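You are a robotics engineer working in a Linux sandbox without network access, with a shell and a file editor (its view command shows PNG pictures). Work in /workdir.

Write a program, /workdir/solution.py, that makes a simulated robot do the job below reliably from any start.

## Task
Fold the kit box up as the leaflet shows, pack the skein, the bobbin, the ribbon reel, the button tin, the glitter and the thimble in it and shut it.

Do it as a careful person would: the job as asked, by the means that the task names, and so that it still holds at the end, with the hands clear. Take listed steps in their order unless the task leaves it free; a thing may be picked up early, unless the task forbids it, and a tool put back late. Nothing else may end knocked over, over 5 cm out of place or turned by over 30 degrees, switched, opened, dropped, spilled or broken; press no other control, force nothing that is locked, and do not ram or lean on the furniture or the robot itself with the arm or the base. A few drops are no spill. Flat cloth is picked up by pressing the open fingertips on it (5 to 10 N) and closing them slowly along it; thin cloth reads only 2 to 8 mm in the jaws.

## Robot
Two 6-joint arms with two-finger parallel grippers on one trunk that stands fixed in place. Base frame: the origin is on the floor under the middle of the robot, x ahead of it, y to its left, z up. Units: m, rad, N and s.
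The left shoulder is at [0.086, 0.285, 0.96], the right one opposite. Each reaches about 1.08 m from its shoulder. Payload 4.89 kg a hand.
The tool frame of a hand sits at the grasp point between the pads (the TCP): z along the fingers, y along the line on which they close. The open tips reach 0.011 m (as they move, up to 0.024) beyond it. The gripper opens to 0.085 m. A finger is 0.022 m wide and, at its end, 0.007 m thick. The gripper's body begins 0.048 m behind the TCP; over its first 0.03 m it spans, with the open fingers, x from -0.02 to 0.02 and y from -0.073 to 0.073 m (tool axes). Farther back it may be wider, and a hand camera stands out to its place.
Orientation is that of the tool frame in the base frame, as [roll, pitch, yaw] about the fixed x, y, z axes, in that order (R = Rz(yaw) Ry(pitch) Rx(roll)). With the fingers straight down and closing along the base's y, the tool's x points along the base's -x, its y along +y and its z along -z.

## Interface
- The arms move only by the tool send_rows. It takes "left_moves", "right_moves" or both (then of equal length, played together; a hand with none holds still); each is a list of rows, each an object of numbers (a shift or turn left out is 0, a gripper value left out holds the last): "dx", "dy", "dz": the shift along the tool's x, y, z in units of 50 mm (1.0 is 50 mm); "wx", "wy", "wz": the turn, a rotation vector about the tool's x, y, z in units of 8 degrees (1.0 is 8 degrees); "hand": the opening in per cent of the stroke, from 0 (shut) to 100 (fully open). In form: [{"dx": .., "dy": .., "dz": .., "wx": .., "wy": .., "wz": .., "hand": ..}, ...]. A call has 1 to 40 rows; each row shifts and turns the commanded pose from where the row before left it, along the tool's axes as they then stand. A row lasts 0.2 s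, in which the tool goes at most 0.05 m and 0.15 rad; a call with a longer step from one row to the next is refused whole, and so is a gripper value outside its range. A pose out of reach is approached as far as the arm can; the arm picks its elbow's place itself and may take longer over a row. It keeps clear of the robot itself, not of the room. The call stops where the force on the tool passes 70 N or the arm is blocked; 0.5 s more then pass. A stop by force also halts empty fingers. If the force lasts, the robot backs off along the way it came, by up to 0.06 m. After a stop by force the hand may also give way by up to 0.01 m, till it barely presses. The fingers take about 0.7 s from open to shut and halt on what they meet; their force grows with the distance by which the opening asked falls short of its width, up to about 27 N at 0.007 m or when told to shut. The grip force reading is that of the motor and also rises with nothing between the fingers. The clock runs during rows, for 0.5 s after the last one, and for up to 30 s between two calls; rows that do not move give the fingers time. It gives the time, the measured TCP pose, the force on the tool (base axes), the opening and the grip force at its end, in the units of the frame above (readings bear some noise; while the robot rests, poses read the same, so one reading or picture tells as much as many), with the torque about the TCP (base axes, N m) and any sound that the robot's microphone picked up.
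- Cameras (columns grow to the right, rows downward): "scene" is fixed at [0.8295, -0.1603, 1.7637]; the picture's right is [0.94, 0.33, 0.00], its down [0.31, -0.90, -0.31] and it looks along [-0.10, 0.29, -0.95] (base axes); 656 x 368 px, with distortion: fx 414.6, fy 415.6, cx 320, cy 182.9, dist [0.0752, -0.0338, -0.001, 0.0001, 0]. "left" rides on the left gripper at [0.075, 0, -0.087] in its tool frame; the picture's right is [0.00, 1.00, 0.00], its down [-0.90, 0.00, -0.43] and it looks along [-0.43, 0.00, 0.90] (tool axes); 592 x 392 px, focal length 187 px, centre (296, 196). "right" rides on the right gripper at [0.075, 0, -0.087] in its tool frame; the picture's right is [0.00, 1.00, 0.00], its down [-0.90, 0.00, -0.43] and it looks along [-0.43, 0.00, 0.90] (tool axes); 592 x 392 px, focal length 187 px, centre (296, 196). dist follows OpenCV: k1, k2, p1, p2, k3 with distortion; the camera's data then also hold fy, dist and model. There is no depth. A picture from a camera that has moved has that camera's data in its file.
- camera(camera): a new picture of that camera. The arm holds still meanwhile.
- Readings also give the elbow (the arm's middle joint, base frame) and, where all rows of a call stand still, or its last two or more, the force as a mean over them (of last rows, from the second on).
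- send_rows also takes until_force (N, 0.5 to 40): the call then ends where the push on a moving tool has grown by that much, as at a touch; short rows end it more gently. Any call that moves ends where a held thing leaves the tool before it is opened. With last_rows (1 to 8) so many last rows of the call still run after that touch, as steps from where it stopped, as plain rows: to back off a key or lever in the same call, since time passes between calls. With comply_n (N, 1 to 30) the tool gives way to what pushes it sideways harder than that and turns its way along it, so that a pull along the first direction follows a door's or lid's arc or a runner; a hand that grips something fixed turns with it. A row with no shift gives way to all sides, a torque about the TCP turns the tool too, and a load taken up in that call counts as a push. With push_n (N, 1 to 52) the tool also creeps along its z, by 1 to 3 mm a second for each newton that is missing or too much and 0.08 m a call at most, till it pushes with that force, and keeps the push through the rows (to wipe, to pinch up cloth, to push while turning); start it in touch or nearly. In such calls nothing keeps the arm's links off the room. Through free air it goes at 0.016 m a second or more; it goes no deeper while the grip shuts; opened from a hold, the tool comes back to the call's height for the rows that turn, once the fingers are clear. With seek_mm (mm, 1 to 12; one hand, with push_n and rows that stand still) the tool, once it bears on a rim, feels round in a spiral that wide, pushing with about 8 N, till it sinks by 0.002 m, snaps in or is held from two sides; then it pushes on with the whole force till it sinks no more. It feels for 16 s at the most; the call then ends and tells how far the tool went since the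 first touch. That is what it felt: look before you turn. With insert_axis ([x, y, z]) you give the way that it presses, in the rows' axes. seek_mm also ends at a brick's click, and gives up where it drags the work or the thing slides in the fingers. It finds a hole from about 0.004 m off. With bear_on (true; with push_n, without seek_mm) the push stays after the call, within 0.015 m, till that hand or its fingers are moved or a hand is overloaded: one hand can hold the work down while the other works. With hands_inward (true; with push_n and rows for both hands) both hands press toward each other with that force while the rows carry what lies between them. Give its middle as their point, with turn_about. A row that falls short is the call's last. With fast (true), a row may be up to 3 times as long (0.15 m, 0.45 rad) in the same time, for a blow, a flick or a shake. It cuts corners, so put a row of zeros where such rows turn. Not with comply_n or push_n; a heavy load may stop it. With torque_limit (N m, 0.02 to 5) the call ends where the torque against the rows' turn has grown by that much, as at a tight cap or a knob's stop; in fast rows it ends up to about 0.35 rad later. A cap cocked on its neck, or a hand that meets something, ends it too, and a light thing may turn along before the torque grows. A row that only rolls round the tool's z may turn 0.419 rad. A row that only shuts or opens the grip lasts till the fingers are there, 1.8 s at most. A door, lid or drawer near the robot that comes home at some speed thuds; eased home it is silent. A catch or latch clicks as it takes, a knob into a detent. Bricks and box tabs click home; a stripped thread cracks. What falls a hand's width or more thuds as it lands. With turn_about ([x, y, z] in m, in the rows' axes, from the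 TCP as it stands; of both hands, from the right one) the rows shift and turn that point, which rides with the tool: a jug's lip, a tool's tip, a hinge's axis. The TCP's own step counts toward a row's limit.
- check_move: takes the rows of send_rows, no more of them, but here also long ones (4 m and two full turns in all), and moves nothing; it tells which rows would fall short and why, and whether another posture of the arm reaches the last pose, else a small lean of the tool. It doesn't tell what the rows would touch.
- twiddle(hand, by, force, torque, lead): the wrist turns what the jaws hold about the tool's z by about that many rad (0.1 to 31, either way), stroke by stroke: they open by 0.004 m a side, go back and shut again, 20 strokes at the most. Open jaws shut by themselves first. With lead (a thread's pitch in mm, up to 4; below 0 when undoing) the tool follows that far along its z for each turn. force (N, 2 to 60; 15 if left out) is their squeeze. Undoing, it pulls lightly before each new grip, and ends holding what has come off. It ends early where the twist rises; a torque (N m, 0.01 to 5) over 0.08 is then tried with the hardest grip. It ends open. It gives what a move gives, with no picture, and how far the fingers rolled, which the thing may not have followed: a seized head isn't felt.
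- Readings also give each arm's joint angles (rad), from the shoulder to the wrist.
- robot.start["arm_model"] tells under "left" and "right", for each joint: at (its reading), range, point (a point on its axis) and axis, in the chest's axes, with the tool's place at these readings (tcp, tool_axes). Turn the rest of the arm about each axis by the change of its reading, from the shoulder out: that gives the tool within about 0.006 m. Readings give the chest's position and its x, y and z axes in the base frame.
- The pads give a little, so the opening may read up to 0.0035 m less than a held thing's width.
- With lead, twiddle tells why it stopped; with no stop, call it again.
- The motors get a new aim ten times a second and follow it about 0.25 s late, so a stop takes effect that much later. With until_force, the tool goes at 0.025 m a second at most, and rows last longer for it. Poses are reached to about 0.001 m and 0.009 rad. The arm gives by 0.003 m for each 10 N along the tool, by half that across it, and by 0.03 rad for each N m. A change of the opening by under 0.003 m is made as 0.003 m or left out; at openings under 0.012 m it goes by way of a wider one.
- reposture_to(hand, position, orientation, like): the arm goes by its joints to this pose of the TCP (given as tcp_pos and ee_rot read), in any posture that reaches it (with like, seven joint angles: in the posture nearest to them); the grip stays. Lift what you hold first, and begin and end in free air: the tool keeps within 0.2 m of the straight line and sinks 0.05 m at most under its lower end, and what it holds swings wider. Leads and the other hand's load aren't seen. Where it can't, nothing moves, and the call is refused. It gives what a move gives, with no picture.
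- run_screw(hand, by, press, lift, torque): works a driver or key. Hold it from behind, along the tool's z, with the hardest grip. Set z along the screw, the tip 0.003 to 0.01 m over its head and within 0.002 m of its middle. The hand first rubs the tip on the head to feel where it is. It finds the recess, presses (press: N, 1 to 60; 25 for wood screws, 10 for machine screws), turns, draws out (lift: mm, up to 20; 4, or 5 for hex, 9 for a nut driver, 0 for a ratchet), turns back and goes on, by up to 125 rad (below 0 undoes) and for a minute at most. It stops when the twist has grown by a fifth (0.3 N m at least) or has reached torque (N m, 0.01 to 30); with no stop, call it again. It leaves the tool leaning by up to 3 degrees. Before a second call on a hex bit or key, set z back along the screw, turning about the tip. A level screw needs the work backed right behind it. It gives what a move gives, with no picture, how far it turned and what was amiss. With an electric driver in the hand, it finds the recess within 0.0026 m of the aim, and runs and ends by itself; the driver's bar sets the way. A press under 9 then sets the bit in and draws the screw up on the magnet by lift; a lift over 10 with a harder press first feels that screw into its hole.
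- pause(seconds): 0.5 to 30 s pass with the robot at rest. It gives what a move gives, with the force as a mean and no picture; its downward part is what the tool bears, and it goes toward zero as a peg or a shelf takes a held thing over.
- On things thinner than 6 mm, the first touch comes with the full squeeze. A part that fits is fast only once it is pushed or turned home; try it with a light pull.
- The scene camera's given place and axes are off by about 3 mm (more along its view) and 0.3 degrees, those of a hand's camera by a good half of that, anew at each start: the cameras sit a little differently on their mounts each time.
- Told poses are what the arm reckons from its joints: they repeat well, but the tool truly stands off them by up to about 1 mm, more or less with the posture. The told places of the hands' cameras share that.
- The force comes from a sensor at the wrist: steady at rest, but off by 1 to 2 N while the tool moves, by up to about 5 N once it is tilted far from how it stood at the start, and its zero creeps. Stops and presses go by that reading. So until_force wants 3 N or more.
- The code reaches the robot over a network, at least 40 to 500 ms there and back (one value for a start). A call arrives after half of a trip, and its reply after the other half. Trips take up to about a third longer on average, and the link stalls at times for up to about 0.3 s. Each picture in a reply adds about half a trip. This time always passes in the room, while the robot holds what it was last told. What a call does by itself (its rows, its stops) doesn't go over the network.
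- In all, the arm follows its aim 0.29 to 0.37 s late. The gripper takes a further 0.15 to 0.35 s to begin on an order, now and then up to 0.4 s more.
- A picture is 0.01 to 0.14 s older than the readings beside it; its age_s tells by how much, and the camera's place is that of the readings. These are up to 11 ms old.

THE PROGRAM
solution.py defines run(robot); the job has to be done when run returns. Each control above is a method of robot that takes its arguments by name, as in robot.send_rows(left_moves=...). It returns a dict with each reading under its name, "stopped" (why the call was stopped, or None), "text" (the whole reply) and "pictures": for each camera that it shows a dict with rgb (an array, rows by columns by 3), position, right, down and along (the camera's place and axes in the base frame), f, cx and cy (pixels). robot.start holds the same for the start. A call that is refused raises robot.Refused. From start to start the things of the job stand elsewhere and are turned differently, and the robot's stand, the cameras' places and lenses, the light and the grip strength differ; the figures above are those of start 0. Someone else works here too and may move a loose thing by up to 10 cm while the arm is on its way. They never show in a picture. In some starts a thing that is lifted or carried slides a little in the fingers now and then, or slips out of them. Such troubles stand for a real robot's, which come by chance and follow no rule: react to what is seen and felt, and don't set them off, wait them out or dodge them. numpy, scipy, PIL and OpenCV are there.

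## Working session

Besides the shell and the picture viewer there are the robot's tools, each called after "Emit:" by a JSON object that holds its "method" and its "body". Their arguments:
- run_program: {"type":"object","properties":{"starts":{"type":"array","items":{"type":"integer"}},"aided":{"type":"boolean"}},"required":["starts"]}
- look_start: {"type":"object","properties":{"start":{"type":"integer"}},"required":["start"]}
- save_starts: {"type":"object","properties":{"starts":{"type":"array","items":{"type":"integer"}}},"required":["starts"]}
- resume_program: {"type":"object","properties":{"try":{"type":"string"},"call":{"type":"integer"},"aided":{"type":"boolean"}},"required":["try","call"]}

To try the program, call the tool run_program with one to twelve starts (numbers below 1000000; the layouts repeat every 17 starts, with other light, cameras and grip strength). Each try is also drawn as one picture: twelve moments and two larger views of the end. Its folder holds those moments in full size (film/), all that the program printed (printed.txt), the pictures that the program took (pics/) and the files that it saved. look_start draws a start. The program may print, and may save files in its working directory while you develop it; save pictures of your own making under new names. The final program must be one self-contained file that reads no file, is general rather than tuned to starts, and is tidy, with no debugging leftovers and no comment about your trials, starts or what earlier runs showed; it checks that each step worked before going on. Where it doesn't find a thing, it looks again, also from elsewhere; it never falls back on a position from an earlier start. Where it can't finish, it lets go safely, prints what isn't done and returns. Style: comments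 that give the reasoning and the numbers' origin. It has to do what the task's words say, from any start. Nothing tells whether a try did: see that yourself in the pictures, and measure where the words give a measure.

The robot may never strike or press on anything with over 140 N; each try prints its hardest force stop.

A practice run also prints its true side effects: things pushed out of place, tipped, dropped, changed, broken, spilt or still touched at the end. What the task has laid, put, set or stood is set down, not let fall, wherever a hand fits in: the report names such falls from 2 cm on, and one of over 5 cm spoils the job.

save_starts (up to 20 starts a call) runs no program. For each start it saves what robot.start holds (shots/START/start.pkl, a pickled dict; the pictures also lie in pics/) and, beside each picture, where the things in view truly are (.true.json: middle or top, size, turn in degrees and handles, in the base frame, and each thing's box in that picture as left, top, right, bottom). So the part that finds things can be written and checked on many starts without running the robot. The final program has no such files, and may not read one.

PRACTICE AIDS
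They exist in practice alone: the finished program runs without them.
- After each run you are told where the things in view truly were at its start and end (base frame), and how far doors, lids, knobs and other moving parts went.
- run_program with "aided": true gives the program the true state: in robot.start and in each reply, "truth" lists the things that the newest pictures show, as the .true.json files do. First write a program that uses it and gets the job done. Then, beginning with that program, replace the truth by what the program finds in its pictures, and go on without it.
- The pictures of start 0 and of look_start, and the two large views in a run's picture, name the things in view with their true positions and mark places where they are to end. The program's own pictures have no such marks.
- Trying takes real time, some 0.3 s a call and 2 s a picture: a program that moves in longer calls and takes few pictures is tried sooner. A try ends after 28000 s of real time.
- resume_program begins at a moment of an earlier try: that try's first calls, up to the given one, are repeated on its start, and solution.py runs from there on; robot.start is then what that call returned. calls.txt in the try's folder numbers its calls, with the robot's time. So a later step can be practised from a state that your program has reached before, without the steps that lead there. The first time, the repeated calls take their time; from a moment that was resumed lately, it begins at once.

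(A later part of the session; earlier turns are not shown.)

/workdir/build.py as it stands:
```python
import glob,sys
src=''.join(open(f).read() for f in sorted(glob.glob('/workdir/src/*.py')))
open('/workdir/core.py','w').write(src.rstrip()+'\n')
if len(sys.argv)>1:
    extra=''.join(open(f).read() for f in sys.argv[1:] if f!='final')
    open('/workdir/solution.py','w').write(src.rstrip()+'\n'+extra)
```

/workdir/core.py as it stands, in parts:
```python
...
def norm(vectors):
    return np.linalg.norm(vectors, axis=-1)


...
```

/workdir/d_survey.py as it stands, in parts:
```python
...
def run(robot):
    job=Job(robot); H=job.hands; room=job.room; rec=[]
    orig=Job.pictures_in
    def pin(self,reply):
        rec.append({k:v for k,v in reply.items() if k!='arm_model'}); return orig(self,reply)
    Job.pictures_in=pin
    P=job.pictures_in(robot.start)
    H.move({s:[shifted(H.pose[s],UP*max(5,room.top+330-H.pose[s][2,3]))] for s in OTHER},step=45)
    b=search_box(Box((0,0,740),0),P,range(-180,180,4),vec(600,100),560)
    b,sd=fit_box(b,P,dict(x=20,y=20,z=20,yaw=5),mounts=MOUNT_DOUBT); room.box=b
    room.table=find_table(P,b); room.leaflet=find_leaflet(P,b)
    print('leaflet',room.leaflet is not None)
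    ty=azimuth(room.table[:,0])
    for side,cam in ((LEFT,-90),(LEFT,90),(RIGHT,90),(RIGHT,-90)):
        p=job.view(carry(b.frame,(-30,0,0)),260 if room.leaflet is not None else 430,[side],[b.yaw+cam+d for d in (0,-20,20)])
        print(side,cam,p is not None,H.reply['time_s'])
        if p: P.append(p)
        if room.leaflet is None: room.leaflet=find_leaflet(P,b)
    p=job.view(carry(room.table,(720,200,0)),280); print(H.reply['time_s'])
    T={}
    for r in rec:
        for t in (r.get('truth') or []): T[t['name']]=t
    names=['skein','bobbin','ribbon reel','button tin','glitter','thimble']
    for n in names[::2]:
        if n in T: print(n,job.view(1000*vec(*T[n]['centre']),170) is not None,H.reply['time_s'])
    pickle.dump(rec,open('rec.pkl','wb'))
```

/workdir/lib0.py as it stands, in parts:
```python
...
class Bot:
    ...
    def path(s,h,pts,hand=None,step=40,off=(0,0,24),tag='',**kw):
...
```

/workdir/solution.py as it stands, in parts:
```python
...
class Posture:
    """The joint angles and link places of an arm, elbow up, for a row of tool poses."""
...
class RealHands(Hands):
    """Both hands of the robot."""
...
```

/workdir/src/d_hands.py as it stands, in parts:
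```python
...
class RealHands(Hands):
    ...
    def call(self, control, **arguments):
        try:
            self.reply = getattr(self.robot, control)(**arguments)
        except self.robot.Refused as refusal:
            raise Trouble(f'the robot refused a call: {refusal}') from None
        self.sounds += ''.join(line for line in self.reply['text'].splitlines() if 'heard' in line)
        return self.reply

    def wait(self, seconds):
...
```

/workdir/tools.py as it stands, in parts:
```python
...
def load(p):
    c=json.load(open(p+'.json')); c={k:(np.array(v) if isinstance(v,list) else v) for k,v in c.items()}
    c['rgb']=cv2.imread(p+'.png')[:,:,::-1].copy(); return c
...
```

Emit:
{"method": "run_program", "body": {"starts": [0,7,9,11], "aided": true}}

```text
start 0: the program crashed; ended at 8 s after 3 calls; force stops 0; side effects: none; picture: runs/031_start0/film.png
truly, at the start (base frame, m): kit box middle [0.626, 0.231, 0.741], turned 103.0 degrees; skein middle [1.079, 0.239, 0.756], turned -86.0 degrees; kit box inside top [0.625, 0.231, 0.743], turned 103.0 degrees; bobbin middle [0.88, 0.362, 0.753], turned 143.0 degrees; ribbon reel middle [1.035, 0.065, 0.749], turned 67.0 degrees; button tin middle [0.951, 0.15, 0.75], turned -91.0 degrees; glitter middle [0.825, 0.07, 0.752], turned -24.0 degrees; thimble middle [1.004, 0.141, 0.751], turned 42.0 degrees; leaflet middle [0.735, 0.502, 0.873], turned 2.0 degrees; kit box left back ear middle [0.544, 0.092, 0.741], turned to 0.0 degrees (shut 90.0, open 0.0); kit box right side middle [0.6, 0.345, 0.741], turned to 0.0 degrees (shut 90.0, open 0.0); kit box left lid wing middle [0.433, 0.077, 0.741], turned to 0.0 degrees (shut 90.0, open 0.0); kit box right front ear middle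 [0.71, 0.371, 0.741], turned to -0.0 degrees (shut 90.0, open 0.0); kit box right back ear middle [0.491, 0.32, 0.741], turned to 0.0 degrees (shut 90.0, open 0.0); kit box left side middle [0.653, 0.117, 0.741], turned to 0.0 degrees (shut 90.0, open 0.0); kit box front wall middle [0.736, 0.257, 0.741], turned to -0.0 degrees (shut 90.0, open 0.0)
truly, at the end (base frame, m): kit box middle [0.626, 0.231, 0.741], turned 103.0 degrees; skein middle [1.079, 0.239, 0.756], turned -86.0 degrees; kit box inside top [0.625, 0.231, 0.743], turned 103.0 degrees; bobbin middle [0.88, 0.362, 0.753], turned 143.0 degrees; ribbon reel middle [1.035, 0.065, 0.749], turned 67.0 degrees; button tin middle [0.951, 0.15, 0.75], turned -91.0 degrees; glitter middle [0.825, 0.07, 0.752], turned -24.0 degrees; thimble middle [1.004, 0.141, 0.751], turned 42.0 degrees; kit box right side middle [0.6, 0.345, 0.741], turned to 0.0 degrees (shut 90.0, open 0.0); kit box back wall middle [0.517, 0.206, 0.741], turned to -0.0 degrees (shut 90.0, open 0.0); kit box right back ear middle [0.491, 0.32, 0.741], turned to 0.0 degrees (shut 90.0, open 0.0); kit box front wall middle [0.736, 0.257, 0.741], turned to -0.0 degrees (shut 90.0, open 0.0); kit box right front ear middle [0.71, 0.371, 0.741], turned to -0.0 degrees (shut 90.0, open 0.0); kit box wall top middle [0.764, 0.263, 0.741], turned to -0.0 degrees (shut 90.0, open 0.0); kit box left side middle [0.653, 0.117, 0.741], turned to 0.0 degrees (shut 90.0, open 0.0); kit box inner wall middle [0.791, 0.269, 0.741], turned to -0.0 degrees (shut 90.0, open 0.0)
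truly, parts that move: kit box left back ear turns from 90 (shut) to 0 (open) degrees: 0 at the start, 0 to 0 on the way, 0 at the end; kit box right side turns from 90 (shut) to 0 (open) degrees: 0 at the start, 0 to 0 on the way, 0 at the end; kit box left lid wing turns from 90 (shut) to 0 (open) degrees: 0 at the start, 0 to 0 on the way, 0 at the end; kit box right front ear turns from 90 (shut) to 0 (open) degrees: -0 at the start, -0 to -0 on the way, -0 at the end; kit box right back ear turns from 90 (shut) to 0 (open) degrees: 0 at the start, 0 to 0 on the way, 0 at the end; kit box left side turns from 90 (shut) to 0 (open) degrees: 0 at the start, 0 to 0 on the way, 0 at the end; kit box front wall turns from 90 (shut) to 0 (open) degrees: -0 at the start, -0 to -0 on the way, -0 at the end; kit box wall top turns from 90 (shut) to 0 (open) degrees: -0 at the start, -0 to -0 on the way, -0 at the end
leaflet True
Traceback (most recent call last):
  File "solution.py", line 1190, in run
    p=job.view(carry(b.frame,(-30,0,0)),260 if room.leaflet is not None else 430,[side],[b.yaw+cam+d for d in (0,-20,20)])
  File "solution.py", line 1172, in view
    return self.picture(way[1][0])
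           ~~~~~~~~~~~~^^^^^^^^^^^
  File "solution.py", line 1070, in picture
    pictures = self.pictures_in(self.hands.call('camera', camera=camera))
  File "solution.py", line 1180, in pin
    rec.append({k:v for k,v in reply.items() if k!='arm_model'}); return orig(self,reply)
                                                                         ~~~~^^^^^^^^^^^^
  File "solution.py", line 1065, in pictures_in
    arms = [Posture(side, self.hands.measured(side)).spheres(self.hands.width(side))
                          ~~~~~~~~~~~~~~~~~~~^^^^^^
  File "solution.py", line 580, in measured
    axes = Rotation.from_euler('xyz', self.reply[f'{side}_ee_rot']).as_matrix()
                                      ~~~~~~~~~~^^^^^^^^^^^^^^^^^^
KeyError: 'left_ee_rot'

start 7: the program crashed; ended at 7 s after 3 calls; force stops 0; side effects: none; picture: runs/031_start7/film.png
truly, at the start (base frame, m): kit box middle [0.685, -0.117, 0.741], turned 59.0 degrees; skein middle [0.975, -0.299, 0.756], turned -117.0 degrees; kit box inside top [0.683, -0.116, 0.743], turned 59.0 degrees; bobbin middle [0.86, -0.395, 0.753], turned 58.0 degrees; ribbon reel middle [0.866, -0.483, 0.749], turned -41.0 degrees; button tin middle [0.908, -0.24, 0.75], turned 10.0 degrees; glitter middle [0.737, -0.417, 0.752], turned -128.0 degrees; thimble middle [0.852, -0.547, 0.751], turned 102.0 degrees; kit box right back ear middle [0.648, 0.041, 0.741], turned to 0.0 degrees (shut 90.0, open 0.0); kit box back wall middle [0.588, -0.06, 0.741], turned to -0.0 degrees (shut 90.0, open 0.0); kit box right side middle [0.744, -0.016, 0.741], turned to 0.0 degrees (shut 90.0, open 0.0); kit box right lid wing middle [0.547, 0.088, 0.741], turned to 0.0 degrees (shut 90.0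, open 0.0); kit box lid middle [0.496, -0.005, 0.741], turned to 0.0 degrees (shut 90.0, open 0.0); leaflet middle [0.92, 0.065, 0.873], turned -43.0 degrees; kit box left back ear middle [0.529, -0.161, 0.741], turned to 0.0 degrees (shut 90.0, open 0.0); kit box right front ear middle [0.841, -0.073, 0.741], turned to -0.0 degrees (shut 90.0, open 0.0)
truly, at the end (base frame, m): kit box middle [0.685, -0.117, 0.741], turned 59.0 degrees; skein middle [0.975, -0.299, 0.756], turned -117.0 degrees; kit box inside top [0.683, -0.116, 0.743], turned 59.0 degrees; bobbin middle [0.86, -0.395, 0.753], turned 58.0 degrees; ribbon reel middle [0.866, -0.483, 0.749], turned -41.0 degrees; button tin middle [0.908, -0.24, 0.75], turned 10.0 degrees; glitter middle [0.737, -0.417, 0.752], turned -128.0 degrees; thimble middle [0.852, -0.547, 0.751], turned 102.0 degrees; kit box right side middle [0.744, -0.016, 0.741], turned to 0.0 degrees (shut 90.0, open 0.0); kit box back wall middle [0.588, -0.06, 0.741], turned to -0.0 degrees (shut 90.0, open 0.0); kit box right back ear middle [0.648, 0.041, 0.741], turned to 0.0 degrees (shut 90.0, open 0.0); kit box front wall middle [0.782, -0.174, 0.741], turned to -0.0 degrees (shut 90.0, open 0.0); kit box left side middle [0.625, -0.218, 0.741], turned to 0.0 degrees (shut 90.0, open 0.0); leaflet middle [0.92, 0.065, 0.873], turned -43.0 degrees; kit box right front ear middle [0.841, -0.073, 0.741], turned to -0.0 degrees (shut 90.0, open 0.0); kit box wall top middle [0.806, -0.188, 0.741], turned to -0.0 degrees (shut 90.0, open 0.0)
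truly, parts that move: kit box right back ear turns from 90 (shut) to 0 (open) degrees: 0 at the start, 0 to 0 on the way, 0 at the end; kit box back wall turns from 90 (shut) to 0 (open) degrees: -0 at the start, -0 to -0 on the way, -0 at the end; kit box right side turns from 90 (shut) to 0 (open) degrees: 0 at the start, 0 to 0 on the way, 0 at the end; kit box right lid wing turns from 90 (shut) to 0 (open) degrees: 0 at the start, 0 to 0 on the way, 0 at the end; kit box lid turns from 90 (shut) to 0 (open) degrees: 0 at the start, 0 to 0 on the way, 0 at the end; kit box left back ear turns from 90 (shut) to 0 (open) degrees: 0 at the start, 0 to 0 on the way, 0 at the end; kit box right front ear turns from 90 (shut) to 0 (open) degrees: -0 at the start, -0 to -0 on the way, -0 at the end; kit box front wall turns from 90 (shut) to 0 (open) degrees: -0 at the start, -0 to -0 on the way, -0 at the end
leaflet False
Traceback (most recent call last):
  File "solution.py", line 1190, in run
    p=job.view(carry(b.frame,(-30,0,0)),260 if room.leaflet is not None else 430,[side],[b.yaw+cam+d for d in (0,-20,20)])
  File "solution.py", line 1172, in view
    return self.picture(way[1][0])
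           ~~~~~~~~~~~~^^^^^^^^^^^
  File "solution.py", line 1070, in picture
    pictures = self.pictures_in(self.hands.call('camera', camera=camera))
  File "solution.py", line 1180, in pin
    rec.append({k:v for k,v in reply.items() if k!='arm_model'}); return orig(self,reply)
                                                                         ~~~~^^^^^^^^^^^^
  File "solution.py", line 1065, in pictures_in
    arms = [Posture(side, self.hands.measured(side)).spheres(self.hands.width(side))
                          ~~~~~~~~~~~~~~~~~~~^^^^^^
  File "solution.py", line 580, in measured
    axes = Rotation.from_euler('xyz', self.reply[f'{side}_ee_rot']).as_matrix()
                                      ~~~~~~~~~~^^^^^^^^^^^^^^^^^^
KeyError: 'left_ee_rot'

start 9: the program crashed; ended at 7 s after 3 calls; force stops 0; side effects: none; picture: runs/031_start9/film.png
truly, at the start (base frame, m): kit box middle [0.608, 0.242, 0.741], turned 91.0 degrees; skein middle [0.902, 0.384, 0.756], turned -80.0 degrees; kit box inside top [0.606, 0.242, 0.743], turned 91.0 degrees; bobbin middle [0.948, 0.273, 0.753], turned -152.0 degrees; ribbon reel middle [0.874, 0.151, 0.749], turned 65.0 degrees; button tin middle [0.948, 0.181, 0.75], turned 18.0 degrees; glitter middle [1.005, 0.353, 0.752], turned 11.0 degrees; thimble middle [1.046, 0.108, 0.751], turned -93.0 degrees; leaflet middle [0.737, 0.572, 0.873], turned 8.0 degrees; kit box right side middle [0.606, 0.36, 0.741], turned to 0.0 degrees (shut 90.0, open 0.0); kit box right back ear middle [0.495, 0.358, 0.741], turned to 0.0 degrees (shut 90.0, open 0.0); kit box right front ear middle [0.719, 0.361, 0.741], turned to -0.0 degrees (shut 90.0, open 0.0); kit box right lid wing middle [0.384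, 0.346, 0.741], turned to 0.0 degrees (shut 90.0, open 0.0); kit box back wall middle [0.496, 0.241, 0.741], turned to -0.0 degrees (shut 90.0, open 0.0); kit box front wall middle [0.72, 0.244, 0.741], turned to -0.0 degrees (shut 90.0, open 0.0); kit box left back ear middle [0.497, 0.124, 0.741], turned to 0.0 degrees (shut 90.0, open 0.0)
truly, at the end (base frame, m): kit box middle [0.608, 0.242, 0.741], turned 91.0 degrees; skein middle [0.902, 0.384, 0.756], turned -80.0 degrees; kit box inside top [0.606, 0.242, 0.743], turned 91.0 degrees; bobbin middle [0.948, 0.273, 0.753], turned -152.0 degrees; ribbon reel middle [0.874, 0.151, 0.749], turned 65.0 degrees; button tin middle [0.948, 0.181, 0.75], turned 18.0 degrees; glitter middle [1.005, 0.353, 0.752], turned 11.0 degrees; thimble middle [1.046, 0.108, 0.751], turned -93.0 degrees; kit box right side middle [0.606, 0.36, 0.741], turned to 0.0 degrees (shut 90.0, open 0.0); kit box back wall middle [0.496, 0.241, 0.741], turned to -0.0 degrees (shut 90.0, open 0.0); kit box right back ear middle [0.495, 0.358, 0.741], turned to 0.0 degrees (shut 90.0, open 0.0); kit box front wall middle [0.72, 0.244, 0.741], turned to -0.0 degrees (shut 90.0, open 0.0); kit box right front ear middle [0.719, 0.361, 0.741], turned to -0.0 degrees (shut 90.0, open 0.0); kit box wall top middle [0.749, 0.244, 0.741], turned to -0.0 degrees (shut 90.0, open 0.0); kit box left side middle [0.609, 0.125, 0.741], turned to 0.0 degrees (shut 90.0, open 0.0); kit box inner wall middle [0.777, 0.244, 0.741], turned to -0.0 degrees (shut 90.0, open 0.0)
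truly, parts that move: kit box right side turns from 90 (shut) to 0 (open) degrees: 0 at the start, 0 to 0 on the way, 0 at the end; kit box right back ear turns from 90 (shut) to 0 (open) degrees: 0 at the start, 0 to 0 on the way, 0 at the end; kit box right front ear turns from 90 (shut) to 0 (open) degrees: -0 at the start, -0 to -0 on the way, -0 at the end; kit box right lid wing turns from 90 (shut) to 0 (open) degrees: 0 at the start, 0 to 0 on the way, 0 at the end; kit box back wall turns from 90 (shut) to 0 (open) degrees: -0 at the start, -0 to -0 on the way, -0 at the end; kit box front wall turns from 90 (shut) to 0 (open) degrees: -0 at the start, -0 to -0 on the way, -0 at the end; kit box left back ear turns from 90 (shut) to 0 (open) degrees: 0 at the start, 0 to 0 on the way, 0 at the end; kit box left side turns from 90 (shut) to 0 (open) degrees: 0 at the start, 0 to 0 on the way, 0 at the end
leaflet True
Traceback (most recent call last):
  File "solution.py", line 1190, in run
    p=job.view(carry(b.frame,(-30,0,0)),260 if room.leaflet is not None else 430,[side],[b.yaw+cam+d for d in (0,-20,20)])
  File "solution.py", line 1172, in view
    return self.picture(way[1][0])
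           ~~~~~~~~~~~~^^^^^^^^^^^
  File "solution.py", line 1070, in picture
    pictures = self.pictures_in(self.hands.call('camera', camera=camera))
  File "solution.py", line 1180, in pin
    rec.append({k:v for k,v in reply.items() if k!='arm_model'}); return orig(self,reply)
                                                                         ~~~~^^^^^^^^^^^^
  File "solution.py", line 1065, in pictures_in
    arms = [Posture(side, self.hands.measured(side)).spheres(self.hands.width(side))
                          ~~~~~~~~~~~~~~~~~~~^^^^^^
  File "solution.py", line 580, in measured
    axes = Rotation.from_euler('xyz', self.reply[f'{side}_ee_rot']).as_matrix()
                                      ~~~~~~~~~~^^^^^^^^^^^^^^^^^^
KeyError: 'left_ee_rot'

start 11: the program crashed; ended at 8 s after 3 calls; force stops 0; side effects: none; picture: runs/031_start11/film.png
truly, at the start (base frame, m): kit box middle [0.549, 0.365, 0.741], turned 101.0 degrees; skein middle [0.895, 0.345, 0.756], turned 115.0 degrees; kit box inside top [0.548, 0.364, 0.743], turned 101.0 degrees; bobbin middle [0.79, 0.295, 0.753], turned -52.0 degrees; ribbon reel middle [0.892, 0.237, 0.749], turned -12.0 degrees; button tin middle [0.799, 0.21, 0.75], turned -106.0 degrees; glitter middle [0.895, 0.527, 0.752], turned 159.0 degrees; thimble middle [0.915, 0.421, 0.751], turned -44.0 degrees; kit box right back ear middle [0.417, 0.457, 0.741], turned to 0.0 degrees (shut 90.0, open 0.0); kit box back wall middle [0.439, 0.343, 0.741], turned to -0.0 degrees (shut 90.0, open 0.0); kit box right side middle [0.526, 0.48, 0.741], turned to 0.0 degrees (shut 90.0, open 0.0); kit box right lid wing middle [0.31, 0.426, 0.741], turned to 0.0 degrees (shut 90.0, open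 0.0); kit box lid middle [0.334, 0.322, 0.741], turned to 0.0 degrees (shut 90.0, open 0.0); kit box left back ear middle [0.463, 0.228, 0.741], turned to 0.0 degrees (shut 90.0, open 0.0); kit box right front ear middle [0.637, 0.502, 0.741], turned to -0.0 degrees (shut 90.0, open 0.0); kit box left side middle [0.572, 0.25, 0.741], turned to 0.0 degrees (shut 90.0, open 0.0)
truly, at the end (base frame, m): kit box middle [0.549, 0.365, 0.741], turned 101.0 degrees; skein middle [0.895, 0.345, 0.756], turned 115.0 degrees; kit box inside top [0.548, 0.364, 0.743], turned 101.0 degrees; bobbin middle [0.79, 0.295, 0.753], turned -52.0 degrees; ribbon reel middle [0.892, 0.237, 0.749], turned -12.0 degrees; button tin middle [0.799, 0.21, 0.75], turned -106.0 degrees; glitter middle [0.895, 0.527, 0.752], turned 159.0 degrees; thimble middle [0.915, 0.421, 0.751], turned -44.0 degrees; kit box right side middle [0.526, 0.48, 0.741], turned to 0.0 degrees (shut 90.0, open 0.0); kit box back wall middle [0.439, 0.343, 0.741], turned to -0.0 degrees (shut 90.0, open 0.0); kit box right back ear middle [0.417, 0.457, 0.741], turned to 0.0 degrees (shut 90.0, open 0.0); kit box front wall middle [0.66, 0.387, 0.741], turned to -0.0 degrees (shut 90.0, open 0.0); kit box right front ear middle [0.637, 0.502, 0.741], turned to -0.0 degrees (shut 90.0, open 0.0); kit box wall top middle [0.688, 0.393, 0.741], turned to -0.0 degrees (shut 90.0, open 0.0); kit box left side middle [0.572, 0.25, 0.741], turned to 0.0 degrees (shut 90.0, open 0.0); kit box inner wall middle [0.716, 0.398, 0.741], turned to -0.0 degrees (shut 90.0, open 0.0)
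truly, parts that move: kit box right back ear turns from 90 (shut) to 0 (open) degrees: 0 at the start, 0 to 0 on the way, 0 at the end; kit box back wall turns from 90 (shut) to 0 (open) degrees: -0 at the start, -0 to -0 on the way, -0 at the end; kit box right side turns from 90 (shut) to 0 (open) degrees: 0 at the start, 0 to 0 on the way, 0 at the end; kit box right lid wing turns from 90 (shut) to 0 (open) degrees: 0 at the start, 0 to 0 on the way, 0 at the end; kit box lid turns from 90 (shut) to 0 (open) degrees: 0 at the start, 0 to 0 on the way, 0 at the end; kit box left back ear turns from 90 (shut) to 0 (open) degrees: 0 at the start, 0 to 0 on the way, 0 at the end; kit box right front ear turns from 90 (shut) to 0 (open) degrees: -0 at the start, -0 to -0 on the way, -0 at the end; kit box left side turns from 90 (shut) to 0 (open) degrees: 0 at the start, 0 to 0 on the way, 0 at the end
leaflet True
Traceback (most recent call last):
  File "solution.py", line 1190, in run
    p=job.view(carry(b.frame,(-30,0,0)),260 if room.leaflet is not None else 430,[side],[b.yaw+cam+d for d in (0,-20,20)])
  File "solution.py", line 1172, in view
    return self.picture(way[1][0])
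           ~~~~~~~~~~~~^^^^^^^^^^^
  File "solution.py", line 1070, in picture
    pictures = self.pictures_in(self.hands.call('camera', camera=camera))
  File "solution.py", line 1180, in pin
    rec.append({k:v for k,v in reply.items() if k!='arm_model'}); return orig(self,reply)
                                                                         ~~~~^^^^^^^^^^^^
  File "solution.py", line 1065, in pictures_in
    arms = [Posture(side, self.hands.measured(side)).spheres(self.hands.width(side))
                          ~~~~~~~~~~~~~~~~~~~^^^^^^
  File "solution.py", line 580, in measured
    axes = Rotation.from_euler('xyz', self.reply[f'{side}_ee_rot']).as_matrix()
                                      ~~~~~~~~~~^^^^^^^^^^^^^^^^^^
KeyError: 'left_ee_rot'
```

```bash
cd /workdir/src; python3 - <<'E'
s=open('d_hands.py').read()
s=s.replace('''        try:
            self.reply = getattr(self.robot, control)(**arguments)
''','''        try:
            reply = getattr(self.robot, control)(**arguments)
''').replace('''        self.sounds += ''.join(line for line in self.reply['text'].splitlines() if 'heard' in line)
        return self.reply
''','''        self.sounds += ''.join(line for line in reply['text'].splitlines() if 'heard' in line)
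        if control != 'camera':     # that one brings no readings
            self.reply = reply
        return reply
''')
open('d_hands.py','w').write(s)
s=open('../d_survey.py').read()
s=s.replace("rec.append({k:v for k,v in reply.items() if k!='arm_model'})","rec.append({k:v for k,v in {**H.reply,**reply}.items() if k!='arm_model'})")
s=s.replace("for t in (r.get('truth') or []): T[t['name']]=t","tt=r.get('truth') or []\n        for t in (tt.get('things',tt) if isinstance(tt,dict) else tt): T[t['name']]=t")
open('../d_survey.py','w').write(s)
E
cd ..; python3 build.py d_survey.py; cat > fake.py <<'E'
import pickle,numpy as np,copy
from scipy.spatial.transform import Rotation
class Fake:
    class Refused(Exception): pass
    def __init__(s,i):
        s.start=pickle.load(open(f'/workdir/shots/{i}/start.pkl','rb')); s.r={k:v for k,v in s.start.items() if k not in('pictures','arm_model')}; s.n=0; s.pics=0
        s.P={h:(np.array(s.r[h+'_tcp_pos']),Rotation.from_euler('xyz',s.r[h+'_ee_rot'])) for h in('left','right')}
    def send_rows(s,**kw):
        s.n+=1
        for h in('left','right'):
            rows=kw.get(h+'_moves')
            if not rows: continue
            assert 1<=len(rows)<=40; n=len(rows); p,R=s.P[h]
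            for r in rows:
                d=np.array([r[k] for k in('dx','dy','dz')])*.05; w=np.radians(8*np.array([r[k] for k in('wx','wy','wz')]))
                assert np.linalg.norm(d)<=.05 and np.linalg.norm(w)<=.15
                p=p+R.apply(d); R=R*Rotation.from_rotvec(w)
                if 'hand' in r: s.r[h+'_width']=r['hand']*.00085
            s.P[h]=p,R; s.r[h+'_tcp_pos']=list(p); s.r[h+'_ee_rot']=list(R.as_euler('xyz'))
        s.r['time_s']+=.2*n+.8; s.r['text']=''; return dict(s.r,pictures={})
    def pause(s,seconds): s.r['time_s']+=seconds+.3; return dict(s.r,pictures={})
    def camera(s,camera): s.pics+=1; return dict(text='',stopped=None,pictures={camera:s.start['pictures'][camera]})
E
cd tmp; python3 -c "
import sys; sys.path.insert(0,'..'); import fake,solution,time
for i in (0,7): t=time.time(); solution.run(fake.Fake(i)); print(time.time()-t)"
```

```text
leaflet True
left -90 True 4.800000000000001
left 90 True 9.8
right 90 True 14.8
right -90 True 21.6
27.8
3.0766544342041016
leaflet False
left -90 True 3.4000000000000004
left 90 True 8.4
right 90 True 14.399999999999999
right -90 True 19.4
22.2
11.758019924163818
```

Emit:
{"method": "run_program", "body": {"starts": [0,7,9,14], "aided": true}}

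```text
start 0: the program crashed; ended at 16 s after 7 calls; force stops 0; side effects: none; picture: runs/032_start0/film.png
truly, at the start (base frame, m): kit box middle [0.626, 0.231, 0.741], turned 103.0 degrees; skein middle [1.079, 0.239, 0.756], turned -86.0 degrees; kit box inside top [0.625, 0.231, 0.743], turned 103.0 degrees; bobbin middle [0.88, 0.362, 0.753], turned 143.0 degrees; ribbon reel middle [1.035, 0.065, 0.749], turned 67.0 degrees; button tin middle [0.951, 0.15, 0.75], turned -91.0 degrees; glitter middle [0.825, 0.07, 0.752], turned -24.0 degrees; thimble middle [1.004, 0.141, 0.751], turned 42.0 degrees; leaflet middle [0.735, 0.502, 0.873], turned 2.0 degrees; kit box left back ear middle [0.544, 0.092, 0.741], turned to 0.0 degrees (shut 90.0, open 0.0); kit box right side middle [0.6, 0.345, 0.741], turned to 0.0 degrees (shut 90.0, open 0.0); kit box left lid wing middle [0.433, 0.077, 0.741], turned to 0.0 degrees (shut 90.0, open 0.0); kit box right front ear middle [0.71, 0.371, 0.741], turned to -0.0 degrees (shut 90.0, open 0.0); kit box right back ear middle [0.491, 0.32, 0.741], turned to 0.0 degrees (shut 90.0, open 0.0); kit box left side middle [0.653, 0.117, 0.741], turned to 0.0 degrees (shut 90.0, open 0.0); kit box front wall middle [0.736, 0.257, 0.741], turned to -0.0 degrees (shut 90.0, open 0.0)
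truly, at the end (base frame, m): kit box middle [0.626, 0.231, 0.741], turned 103.0 degrees; skein middle [1.079, 0.239, 0.756], turned -86.0 degrees; kit box inside top [0.625, 0.231, 0.743], turned 103.0 degrees; bobbin middle [0.88, 0.362, 0.753], turned 143.0 degrees; ribbon reel middle [1.035, 0.065, 0.749], turned 67.0 degrees; button tin middle [0.951, 0.15, 0.75], turned -91.0 degrees; glitter middle [0.825, 0.07, 0.752], turned -24.0 degrees; thimble middle [1.004, 0.141, 0.751], turned 42.0 degrees; kit box left side middle [0.653, 0.117, 0.741], turned to 0.0 degrees (shut 90.0, open 0.0); kit box back wall middle [0.517, 0.206, 0.741], turned to -0.0 degrees (shut 90.0, open 0.0); kit box front wall middle [0.736, 0.257, 0.741], turned to -0.0 degrees (shut 90.0, open 0.0); kit box left back ear middle [0.544, 0.092, 0.741], turned to 0.0 degrees (shut 90.0, open 0.0); kit box left front ear middle [0.762, 0.143, 0.741], turned to -0.0 degrees (shut 90.0, open 0.0); kit box wall top middle [0.764, 0.263, 0.741], turned to -0.0 degrees (shut 90.0, open 0.0); kit box right side middle [0.6, 0.345, 0.741], turned to 0.0 degrees (shut 90.0, open 0.0); kit box inner wall middle [0.791, 0.269, 0.741], turned to -0.0 degrees (shut 90.0, open 0.0)
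truly, parts that move: kit box left back ear turns from 90 (shut) to 0 (open) degrees: 0 at the start, 0 to 0 on the way, 0 at the end; kit box right side turns from 90 (shut) to 0 (open) degrees: 0 at the start, 0 to 0 on the way, 0 at the end; kit box left lid wing turns from 90 (shut) to 0 (open) degrees: 0 at the start, 0 to 0 on the way, 0 at the end; kit box right front ear turns from 90 (shut) to 0 (open) degrees: -0 at the start, -0 to -0 on the way, -0 at the end; kit box right back ear turns from 90 (shut) to 0 (open) degrees: 0 at the start, 0 to 0 on the way, 0 at the end; kit box left side turns from 90 (shut) to 0 (open) degrees: 0 at the start, 0 to 0 on the way, 0 at the end; kit box front wall turns from 90 (shut) to 0 (open) degrees: -0 at the start, -0 to -0 on the way, -0 at the end; kit box wall top turns from 90 (shut) to 0 (open) degrees: -0 at the start, -0 to -0 on the way, -0 at the end
leaflet True
left -90 True 7.6
left 90 True 12.7
Traceback (most recent call last):
  File "solution.py", line 1192, in run
    p=job.view(carry(b.frame,(-30,0,0)),260 if room.leaflet is not None else 430,[side],[b.yaw+cam+d for d in (0,-20,20)])
  File "solution.py", line 1173, in view
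    self.begin(way)
    ~~~~~~~~~~^^^^^
  File "solution.py", line 1155, in begin
    self.hands.travel(goals)
    ~~~~~~~~~~~~~~~~~^^^^^^^
  File "solution.py", line 653, in travel
    self.follow(side, routes[side], goals[side][1])
    ~~~~~~~~~~~^^^^^^^^^^^^^^^^^^^^^^^^^^^^^^^^^^^^
  File "solution.py", line 687, in follow
    raise Trouble(f'the {side} arm did not get where it was sent')
<run_path>.Trouble: the right arm did not get where it was sent

start 7: the program crashed; ended at 20 s after 7 calls; force stops 0; side effects: none; picture: runs/032_start7/film.png
truly, at the start (base frame, m): kit box middle [0.685, -0.117, 0.741], turned 59.0 degrees; skein middle [0.975, -0.299, 0.756], turned -117.0 degrees; kit box inside top [0.683, -0.116, 0.743], turned 59.0 degrees; bobbin middle [0.86, -0.395, 0.753], turned 58.0 degrees; ribbon reel middle [0.866, -0.483, 0.749], turned -41.0 degrees; button tin middle [0.908, -0.24, 0.75], turned 10.0 degrees; glitter middle [0.737, -0.417, 0.752], turned -128.0 degrees; thimble middle [0.852, -0.547, 0.751], turned 102.0 degrees; kit box right back ear middle [0.648, 0.041, 0.741], turned to 0.0 degrees (shut 90.0, open 0.0); kit box back wall middle [0.588, -0.06, 0.741], turned to -0.0 degrees (shut 90.0, open 0.0); kit box right side middle [0.744, -0.016, 0.741], turned to 0.0 degrees (shut 90.0, open 0.0); kit box right lid wing middle [0.547, 0.088, 0.741], turned to 0.0 degrees (shut 90.0, open 0.0); kit box lid middle [0.496, -0.005, 0.741], turned to 0.0 degrees (shut 90.0, open 0.0); leaflet middle [0.92, 0.065, 0.873], turned -43.0 degrees; kit box left back ear middle [0.529, -0.161, 0.741], turned to 0.0 degrees (shut 90.0, open 0.0); kit box right front ear middle [0.841, -0.073, 0.741],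 turned to -0.0 degrees (shut 90.0, open 0.0)
truly, at the end (base frame, m): kit box middle [0.685, -0.117, 0.741], turned 59.0 degrees; skein middle [0.975, -0.299, 0.756], turned -117.0 degrees; kit box inside top [0.683, -0.116, 0.743], turned 59.0 degrees; bobbin middle [0.86, -0.395, 0.753], turned 58.0 degrees; ribbon reel middle [0.866, -0.483, 0.749], turned -41.0 degrees; button tin middle [0.908, -0.24, 0.75], turned 10.0 degrees; glitter middle [0.737, -0.417, 0.752], turned -128.0 degrees; thimble middle [0.852, -0.547, 0.751], turned 102.0 degrees; kit box left side middle [0.625, -0.218, 0.741], turned to 0.0 degrees (shut 90.0, open 0.0); kit box back wall middle [0.588, -0.06, 0.741], turned to -0.0 degrees (shut 90.0, open 0.0); kit box left back ear middle [0.529, -0.161, 0.741], turned to 0.0 degrees (shut 90.0, open 0.0); kit box front wall middle [0.782, -0.174, 0.741], turned to -0.0 degrees (shut 90.0, open 0.0); kit box left front ear middle [0.722, -0.275, 0.741], turned to -0.0 degrees (shut 90.0, open 0.0); kit box right side middle [0.744, -0.016, 0.741], turned to 0.0 degrees (shut 90.0, open 0.0); kit box wall top middle [0.806, -0.188, 0.741], turned to -0.0 degrees (shut 90.0, open 0.0); kit box right back ear middle [0.648, 0.041, 0.741], turned to 0.0 degrees (shut 90.0, open 0.0)
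truly, parts that move: kit box right back ear turns from 90 (shut) to 0 (open) degrees: 0 at the start, 0 to 0 on the way, 0 at the end; kit box back wall turns from 90 (shut) to 0 (open) degrees: -0 at the start, -0 to -0 on the way, -0 at the end; kit box right side turns from 90 (shut) to 0 (open) degrees: 0 at the start, 0 to 0 on the way, 0 at the end; kit box right lid wing turns from 90 (shut) to 0 (open) degrees: 0 at the start, 0 to 0 on the way, 0 at the end; kit box lid turns from 90 (shut) to 0 (open) degrees: 0 at the start, 0 to 0 on the way, 0 at the end; kit box left back ear turns from 90 (shut) to 0 (open) degrees: 0 at the start, 0 to 0 on the way, 0 at the end; kit box right front ear turns from 90 (shut) to 0 (open) degrees: -0 at the start, -0 to -0 on the way, -0 at the end; kit box front wall turns from 90 (shut) to 0 (open) degrees: -0 at the start, -0 to -0 on the way, -0 at the end
leaflet False
left -90 True 6.7
left 90 True 15.2
Traceback (most recent call last):
  File "solution.py", line 1192, in run
    p=job.view(carry(b.frame,(-30,0,0)),260 if room.leaflet is not None else 430,[side],[b.yaw+cam+d for d in (0,-20,20)])
  File "solution.py", line 1173, in view
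    self.begin(way)
    ~~~~~~~~~~^^^^^
  File "solution.py", line 1155, in begin
    self.hands.travel(goals)
    ~~~~~~~~~~~~~~~~~^^^^^^^
  File "solution.py", line 653, in travel
    self.follow(side, routes[side], goals[side][1])
    ~~~~~~~~~~~^^^^^^^^^^^^^^^^^^^^^^^^^^^^^^^^^^^^
  File "solution.py", line 687, in follow
    raise Trouble(f'the {side} arm did not get where it was sent')
<run_path>.Trouble: the right arm did not get where it was sent

start 9: the program crashed; ended at 16 s after 7 calls; force stops 0; side effects: none; picture: runs/032_start9/film.png
truly, at the start (base frame, m): kit box middle [0.608, 0.242, 0.741], turned 91.0 degrees; skein middle [0.902, 0.384, 0.756], turned -80.0 degrees; kit box inside top [0.606, 0.242, 0.743], turned 91.0 degrees; bobbin middle [0.948, 0.273, 0.753], turned -152.0 degrees; ribbon reel middle [0.874, 0.151, 0.749], turned 65.0 degrees; button tin middle [0.948, 0.181, 0.75], turned 18.0 degrees; glitter middle [1.005, 0.353, 0.752], turned 11.0 degrees; thimble middle [1.046, 0.108, 0.751], turned -93.0 degrees; leaflet middle [0.737, 0.572, 0.873], turned 8.0 degrees; kit box right side middle [0.606, 0.36, 0.741], turned to 0.0 degrees (shut 90.0, open 0.0); kit box right back ear middle [0.495, 0.358, 0.741], turned to 0.0 degrees (shut 90.0, open 0.0); kit box right front ear middle [0.719, 0.361, 0.741], turned to -0.0 degrees (shut 90.0, open 0.0); kit box right lid wing middle [0.384, 0.346, 0.741], turned to 0.0 degrees (shut 90.0, open 0.0); kit box back wall middle [0.496, 0.241, 0.741], turned to -0.0 degrees (shut 90.0, open 0.0); kit box front wall middle [0.72, 0.244, 0.741], turned to -0.0 degrees (shut 90.0, open 0.0); kit box left back ear middle [0.497, 0.124, 0.741], turned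 to 0.0 degrees (shut 90.0, open 0.0)
truly, at the end (base frame, m): kit box middle [0.608, 0.242, 0.741], turned 91.0 degrees; skein middle [0.902, 0.384, 0.756], turned -80.0 degrees; kit box inside top [0.606, 0.242, 0.743], turned 91.0 degrees; bobbin middle [0.948, 0.273, 0.753], turned -152.0 degrees; ribbon reel middle [0.874, 0.151, 0.749], turned 65.0 degrees; button tin middle [0.948, 0.181, 0.75], turned 18.0 degrees; glitter middle [1.005, 0.353, 0.752], turned 11.0 degrees; thimble middle [1.046, 0.108, 0.751], turned -93.0 degrees; kit box left side middle [0.609, 0.125, 0.741], turned to 0.0 degrees (shut 90.0, open 0.0); kit box back wall middle [0.496, 0.241, 0.741], turned to -0.0 degrees (shut 90.0, open 0.0); kit box left back ear middle [0.497, 0.124, 0.741], turned to 0.0 degrees (shut 90.0, open 0.0); kit box front wall middle [0.72, 0.244, 0.741], turned to -0.0 degrees (shut 90.0, open 0.0); kit box left front ear middle [0.722, 0.127, 0.741], turned to -0.0 degrees (shut 90.0, open 0.0); kit box wall top middle [0.749, 0.244, 0.741], turned to -0.0 degrees (shut 90.0, open 0.0); kit box right side middle [0.606, 0.36, 0.741], turned to 0.0 degrees (shut 90.0, open 0.0); kit box inner wall middle [0.777, 0.244, 0.741], turned to -0.0 degrees (shut 90.0, open 0.0)
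truly, parts that move: kit box right side turns from 90 (shut) to 0 (open) degrees: 0 at the start, 0 to 0 on the way, 0 at the end; kit box right back ear turns from 90 (shut) to 0 (open) degrees: 0 at the start, 0 to 0 on the way, 0 at the end; kit box right front ear turns from 90 (shut) to 0 (open) degrees: -0 at the start, -0 to -0 on the way, -0 at the end; kit box right lid wing turns from 90 (shut) to 0 (open) degrees: 0 at the start, 0 to 0 on the way, 0 at the end; kit box back wall turns from 90 (shut) to 0 (open) degrees: -0 at the start, -0 to -0 on the way, -0 at the end; kit box front wall turns from 90 (shut) to 0 (open) degrees: -0 at the start, -0 to -0 on the way, -0 at the end; kit box left back ear turns from 90 (shut) to 0 (open) degrees: 0 at the start, 0 to 0 on the way, 0 at the end; kit box left side turns from 90 (shut) to 0 (open) degrees: 0 at the start, 0 to 0 on the way, 0 at the end
leaflet True
left -90 True 7.0
left 90 True 12.1
Traceback (most recent call last):
  File "solution.py", line 1192, in run
    p=job.view(carry(b.frame,(-30,0,0)),260 if room.leaflet is not None else 430,[side],[b.yaw+cam+d for d in (0,-20,20)])
  File "solution.py", line 1173, in view
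    self.begin(way)
    ~~~~~~~~~~^^^^^
  File "solution.py", line 1155, in begin
    self.hands.travel(goals)
    ~~~~~~~~~~~~~~~~~^^^^^^^
  File "solution.py", line 653, in travel
    self.follow(side, routes[side], goals[side][1])
    ~~~~~~~~~~~^^^^^^^^^^^^^^^^^^^^^^^^^^^^^^^^^^^^
  File "solution.py", line 687, in follow
    raise Trouble(f'the {side} arm did not get where it was sent')
<run_path>.Trouble: the right arm did not get where it was sent

start 14: the program crashed; ended at 17 s after 7 calls; force stops 0; side effects: none; picture: runs/032_start14/film.png
truly, at the start (base frame, m): kit box middle [0.65, 0.323, 0.741], turned 85.0 degrees; skein middle [0.996, 0.185, 0.756], turned 154.0 degrees; kit box inside top [0.649, 0.323, 0.743], turned 85.0 degrees; bobbin middle [0.906, 0.214, 0.753], turned 67.0 degrees; ribbon reel middle [0.813, 0.187, 0.749], turned -46.0 degrees; button tin middle [0.955, 0.419, 0.75], turned 135.0 degrees; glitter middle [0.963, 0.277, 0.752], turned -27.0 degrees; thimble middle [0.877, 0.165, 0.751], turned 134.0 degrees; kit box right lid wing middle [0.437, 0.447, 0.741], turned to 0.0 degrees (shut 90.0, open 0.0); kit box lid middle [0.432, 0.34, 0.741], turned to 0.0 degrees (shut 90.0, open 0.0); kit box right back ear middle [0.548, 0.449, 0.741], turned to 0.0 degrees (shut 90.0, open 0.0); kit box back wall middle [0.538, 0.332, 0.741], turned to -0.0 degrees (shut 90.0, open 0.0); leaflet middle [0.613, 0.632, 0.873], turned -11.0 degrees; kit box lid flap middle [0.33, 0.349, 0.741], turned to 0.0 degrees (shut 90.0, open 0.0); kit box left lid wing middle [0.42, 0.234, 0.741], turned to 0.0 degrees (shut 90.0, open 0.0); kit box right side middle [0.659, 0.44, 0.741], turned to 0.0 degrees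 (shut 90.0, open 0.0)
truly, at the end (base frame, m): kit box middle [0.65, 0.323, 0.741], turned 85.0 degrees; skein middle [0.996, 0.185, 0.756], turned 154.0 degrees; kit box inside top [0.649, 0.323, 0.743], turned 85.0 degrees; bobbin middle [0.906, 0.214, 0.753], turned 67.0 degrees; ribbon reel middle [0.813, 0.187, 0.749], turned -46.0 degrees; button tin middle [0.955, 0.419, 0.75], turned 135.0 degrees; glitter middle [0.963, 0.277, 0.752], turned -27.0 degrees; thimble middle [0.877, 0.165, 0.751], turned 134.0 degrees; kit box left side middle [0.641, 0.206, 0.741], turned to 0.0 degrees (shut 90.0, open 0.0); kit box back wall middle [0.538, 0.332, 0.741], turned to -0.0 degrees (shut 90.0, open 0.0); kit box left back ear middle [0.53, 0.215, 0.741], turned to 0.0 degrees (shut 90.0, open 0.0); kit box front wall middle [0.762, 0.314, 0.741], turned to -0.0 degrees (shut 90.0, open 0.0); kit box left front ear middle [0.753, 0.198, 0.741], turned to -0.0 degrees (shut 90.0, open 0.0); kit box wall top middle [0.791, 0.312, 0.741], turned to -0.0 degrees (shut 90.0, open 0.0); kit box right side middle [0.659, 0.44, 0.741], turned to 0.0 degrees (shut 90.0, open 0.0); kit box inner wall middle [0.819, 0.31, 0.741], turned to -0.0 degrees (shut 90.0, open 0.0)
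truly, parts that move: kit box right lid wing turns from 90 (shut) to 0 (open) degrees: 0 at the start, 0 to 0 on the way, 0 at the end; kit box lid turns from 90 (shut) to 0 (open) degrees: 0 at the start, 0 to 0 on the way, 0 at the end; kit box right back ear turns from 90 (shut) to 0 (open) degrees: 0 at the start, 0 to 0 on the way, 0 at the end; kit box back wall turns from 90 (shut) to 0 (open) degrees: -0 at the start, -0 to -0 on the way, -0 at the end; kit box lid flap turns from 90 (shut) to 0 (open) degrees: 0 at the start, 0 to 0 on the way, 0 at the end; kit box left lid wing turns from 90 (shut) to 0 (open) degrees: 0 at the start, 0 to 0 on the way, 0 at the end; kit box right side turns from 90 (shut) to 0 (open) degrees: 0 at the start, 0 to 0 on the way, 0 at the end; kit box front wall turns from 90 (shut) to 0 (open) degrees: -0 at the start, -0 to -0 on the way, -0 at the end
leaflet True
left -90 True 7.9
left 90 True 12.9
Traceback (most recent call last):
  File "solution.py", line 1192, in run
    p=job.view(carry(b.frame,(-30,0,0)),260 if room.leaflet is not None else 430,[side],[b.yaw+cam+d for d in (0,-20,20)])
  File "solution.py", line 1173, in view
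    self.begin(way)
    ~~~~~~~~~~^^^^^
  File "solution.py", line 1155, in begin
    self.hands.travel(goals)
    ~~~~~~~~~~~~~~~~~^^^^^^^
  File "solution.py", line 653, in travel
    self.follow(side, routes[side], goals[side][1])
    ~~~~~~~~~~~^^^^^^^^^^^^^^^^^^^^^^^^^^^^^^^^^^^^
  File "solution.py", line 687, in follow
    raise Trouble(f'the {side} arm did not get where it was sent')
<run_path>.Trouble: the right arm did not get where it was sent
```

```bash
cd /workdir; cut -c1-300 runs/032_start0/calls.txt; cd tmp; python3 - <<'E'
import sys; sys.path.insert(0,'..'); import fake,solution,numpy as np
from solution import *
np.set_printoptions(suppress=True,precision=2,linewidth=200)
old=RealHands.follow
def f(s,side,poses,o):
    P=Posture(side,poses); print(side,len(poses)); print(np.hstack([poses[::max(1,len(poses)//4),:3,3],P.joints[::max(1,len(poses)//4)]])); return old(s,side,poses,o)
RealHands.follow=f
solution.run(fake.Fake(0))
E
```

```text
1 1.4 s send_rows
2 7.6 s send_rows
3 7.7 s camera
4 12.7 s send_rows
5 12.9 s camera
6 15.2 s send_rows
7 16.3 s pause
leaflet True
left 21
[[ 612.    391.8  1070.     -0.19    0.12    1.63    1.75    1.57   -0.19]
 [ 609.82  362.05 1030.97   -0.14    0.14    1.71    1.85    1.57    0.22]
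 [ 607.64  332.3   991.93   -0.09    0.17    1.77    1.95    1.57    0.64]
 [ 605.46  302.55  952.9    -0.03    0.22    1.83    2.05    1.57    1.06]
 [ 603.28  272.81  913.87    0.02    0.28    1.86    2.14    1.57    1.47]]
right 2
[[ 545.8  -127.3  1070.      0.3     0.15    1.59    1.74    1.57    0.3 ]
 [ 545.8  -127.3  1070.      0.3     0.15    1.59    1.74    1.57    0.3 ]]
left -90 True 4.800000000000001
left 28
[[603.28 272.81 913.87   0.02   0.28   1.86   2.14   1.57   1.47]
 [608.62 249.54 913.87   0.07   0.3    1.83   2.13   1.57   0.88]
 [613.97 226.27 913.87   0.11   0.33   1.79   2.12   1.57   0.28]
 [619.31 203.   913.87   0.14   0.36   1.75   2.11   1.57  -0.31]]
right 2
[[ 545.8  -127.3  1070.      0.3     0.15    1.59    1.74    1.57    0.3 ]
 [ 545.8  -127.3  1070.      0.3     0.15    1.59    1.74    1.57    0.3 ]]
left 90 True 9.8
right 19
[[ 545.8  -127.3  1070.      0.3     0.15    1.59    1.74    1.57    0.3 ]
 [ 563.15  -58.34 1035.31    0.41    0.29    1.51    1.8     1.57    0.6 ]
 [ 580.51   10.63 1000.61    0.49    0.45    1.38    1.83    1.57    0.9 ]
 [ 597.86   79.61  965.91    0.57    0.61    1.22    1.83    1.57    1.2 ]
 [ 615.22  148.58  931.21    0.63    0.79    1.01    1.79    1.57    1.5 ]]
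left 14
[[ 623.89  183.05  913.87    0.18    0.38    1.72    2.1     1.57   -0.82]
 [ 583.77  198.5   952.2     0.16    0.25    1.8     2.04    1.57   -0.82]
 [ 543.63  213.95  990.54    0.15    0.11    1.85    1.96    1.57   -0.82]
 [ 503.5   229.4  1028.89    0.12   -0.03    1.89    1.87    1.57   -0.82]
 [ 463.36  244.85 1067.23    0.1    -0.16    1.91    1.75    1.57   -0.82]]
right 90 True 14.8
right 28
[[623.89 183.05 913.87   0.66   0.89   0.87   1.76   1.57   1.65]
 [618.55 206.32 913.87   0.68   0.93   0.79   1.72   1.57   1.04]
 [613.2  229.59 913.87   0.71   0.98   0.7    1.68   1.57   0.44]
 [607.86 252.86 913.87   0.73   1.04   0.59   1.62   1.57  -0.17]]
left 9
[[ 450.    250.   1080.      0.09   -0.2     1.91    1.71    1.57   -0.82]
 [ 412.51  250.   1080.      0.1    -0.29    1.98    1.69    1.57   -0.82]
 [ 375.    250.   1080.      0.11   -0.38    2.04    1.65    1.57   -0.82]
 [ 337.49  250.   1080.      0.13   -0.48    2.09    1.61    1.57   -0.82]
 [ 300.    250.   1080.      0.14   -0.57    2.13    1.56    1.57   -0.82]]
right -90 True 21.6
left 53
[[ 300.    250.   1080.      0.14   -0.57    2.13    1.56    1.57   -0.82]
 [ 441.23  379.94 1171.84   -0.27   -0.35    1.8     1.5     1.54   -0.43]
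 [ 631.9   445.66 1173.46   -0.31    0.08    1.45    1.65    1.5     0.07]
 [ 833.13  307.99 1098.61   -0.05    0.56    1.03    1.8     1.51    0.58]
 [ 933.74  239.17  933.67    0.04    0.92    0.85    2.02    1.52    0.83]]
right 2
[[603.28 272.81 913.87   0.75   1.1    0.47   1.57   1.57  -0.69]
 [603.28 272.81 913.87   0.75   1.1    0.47   1.57   1.57  -0.69]]
27.8
```

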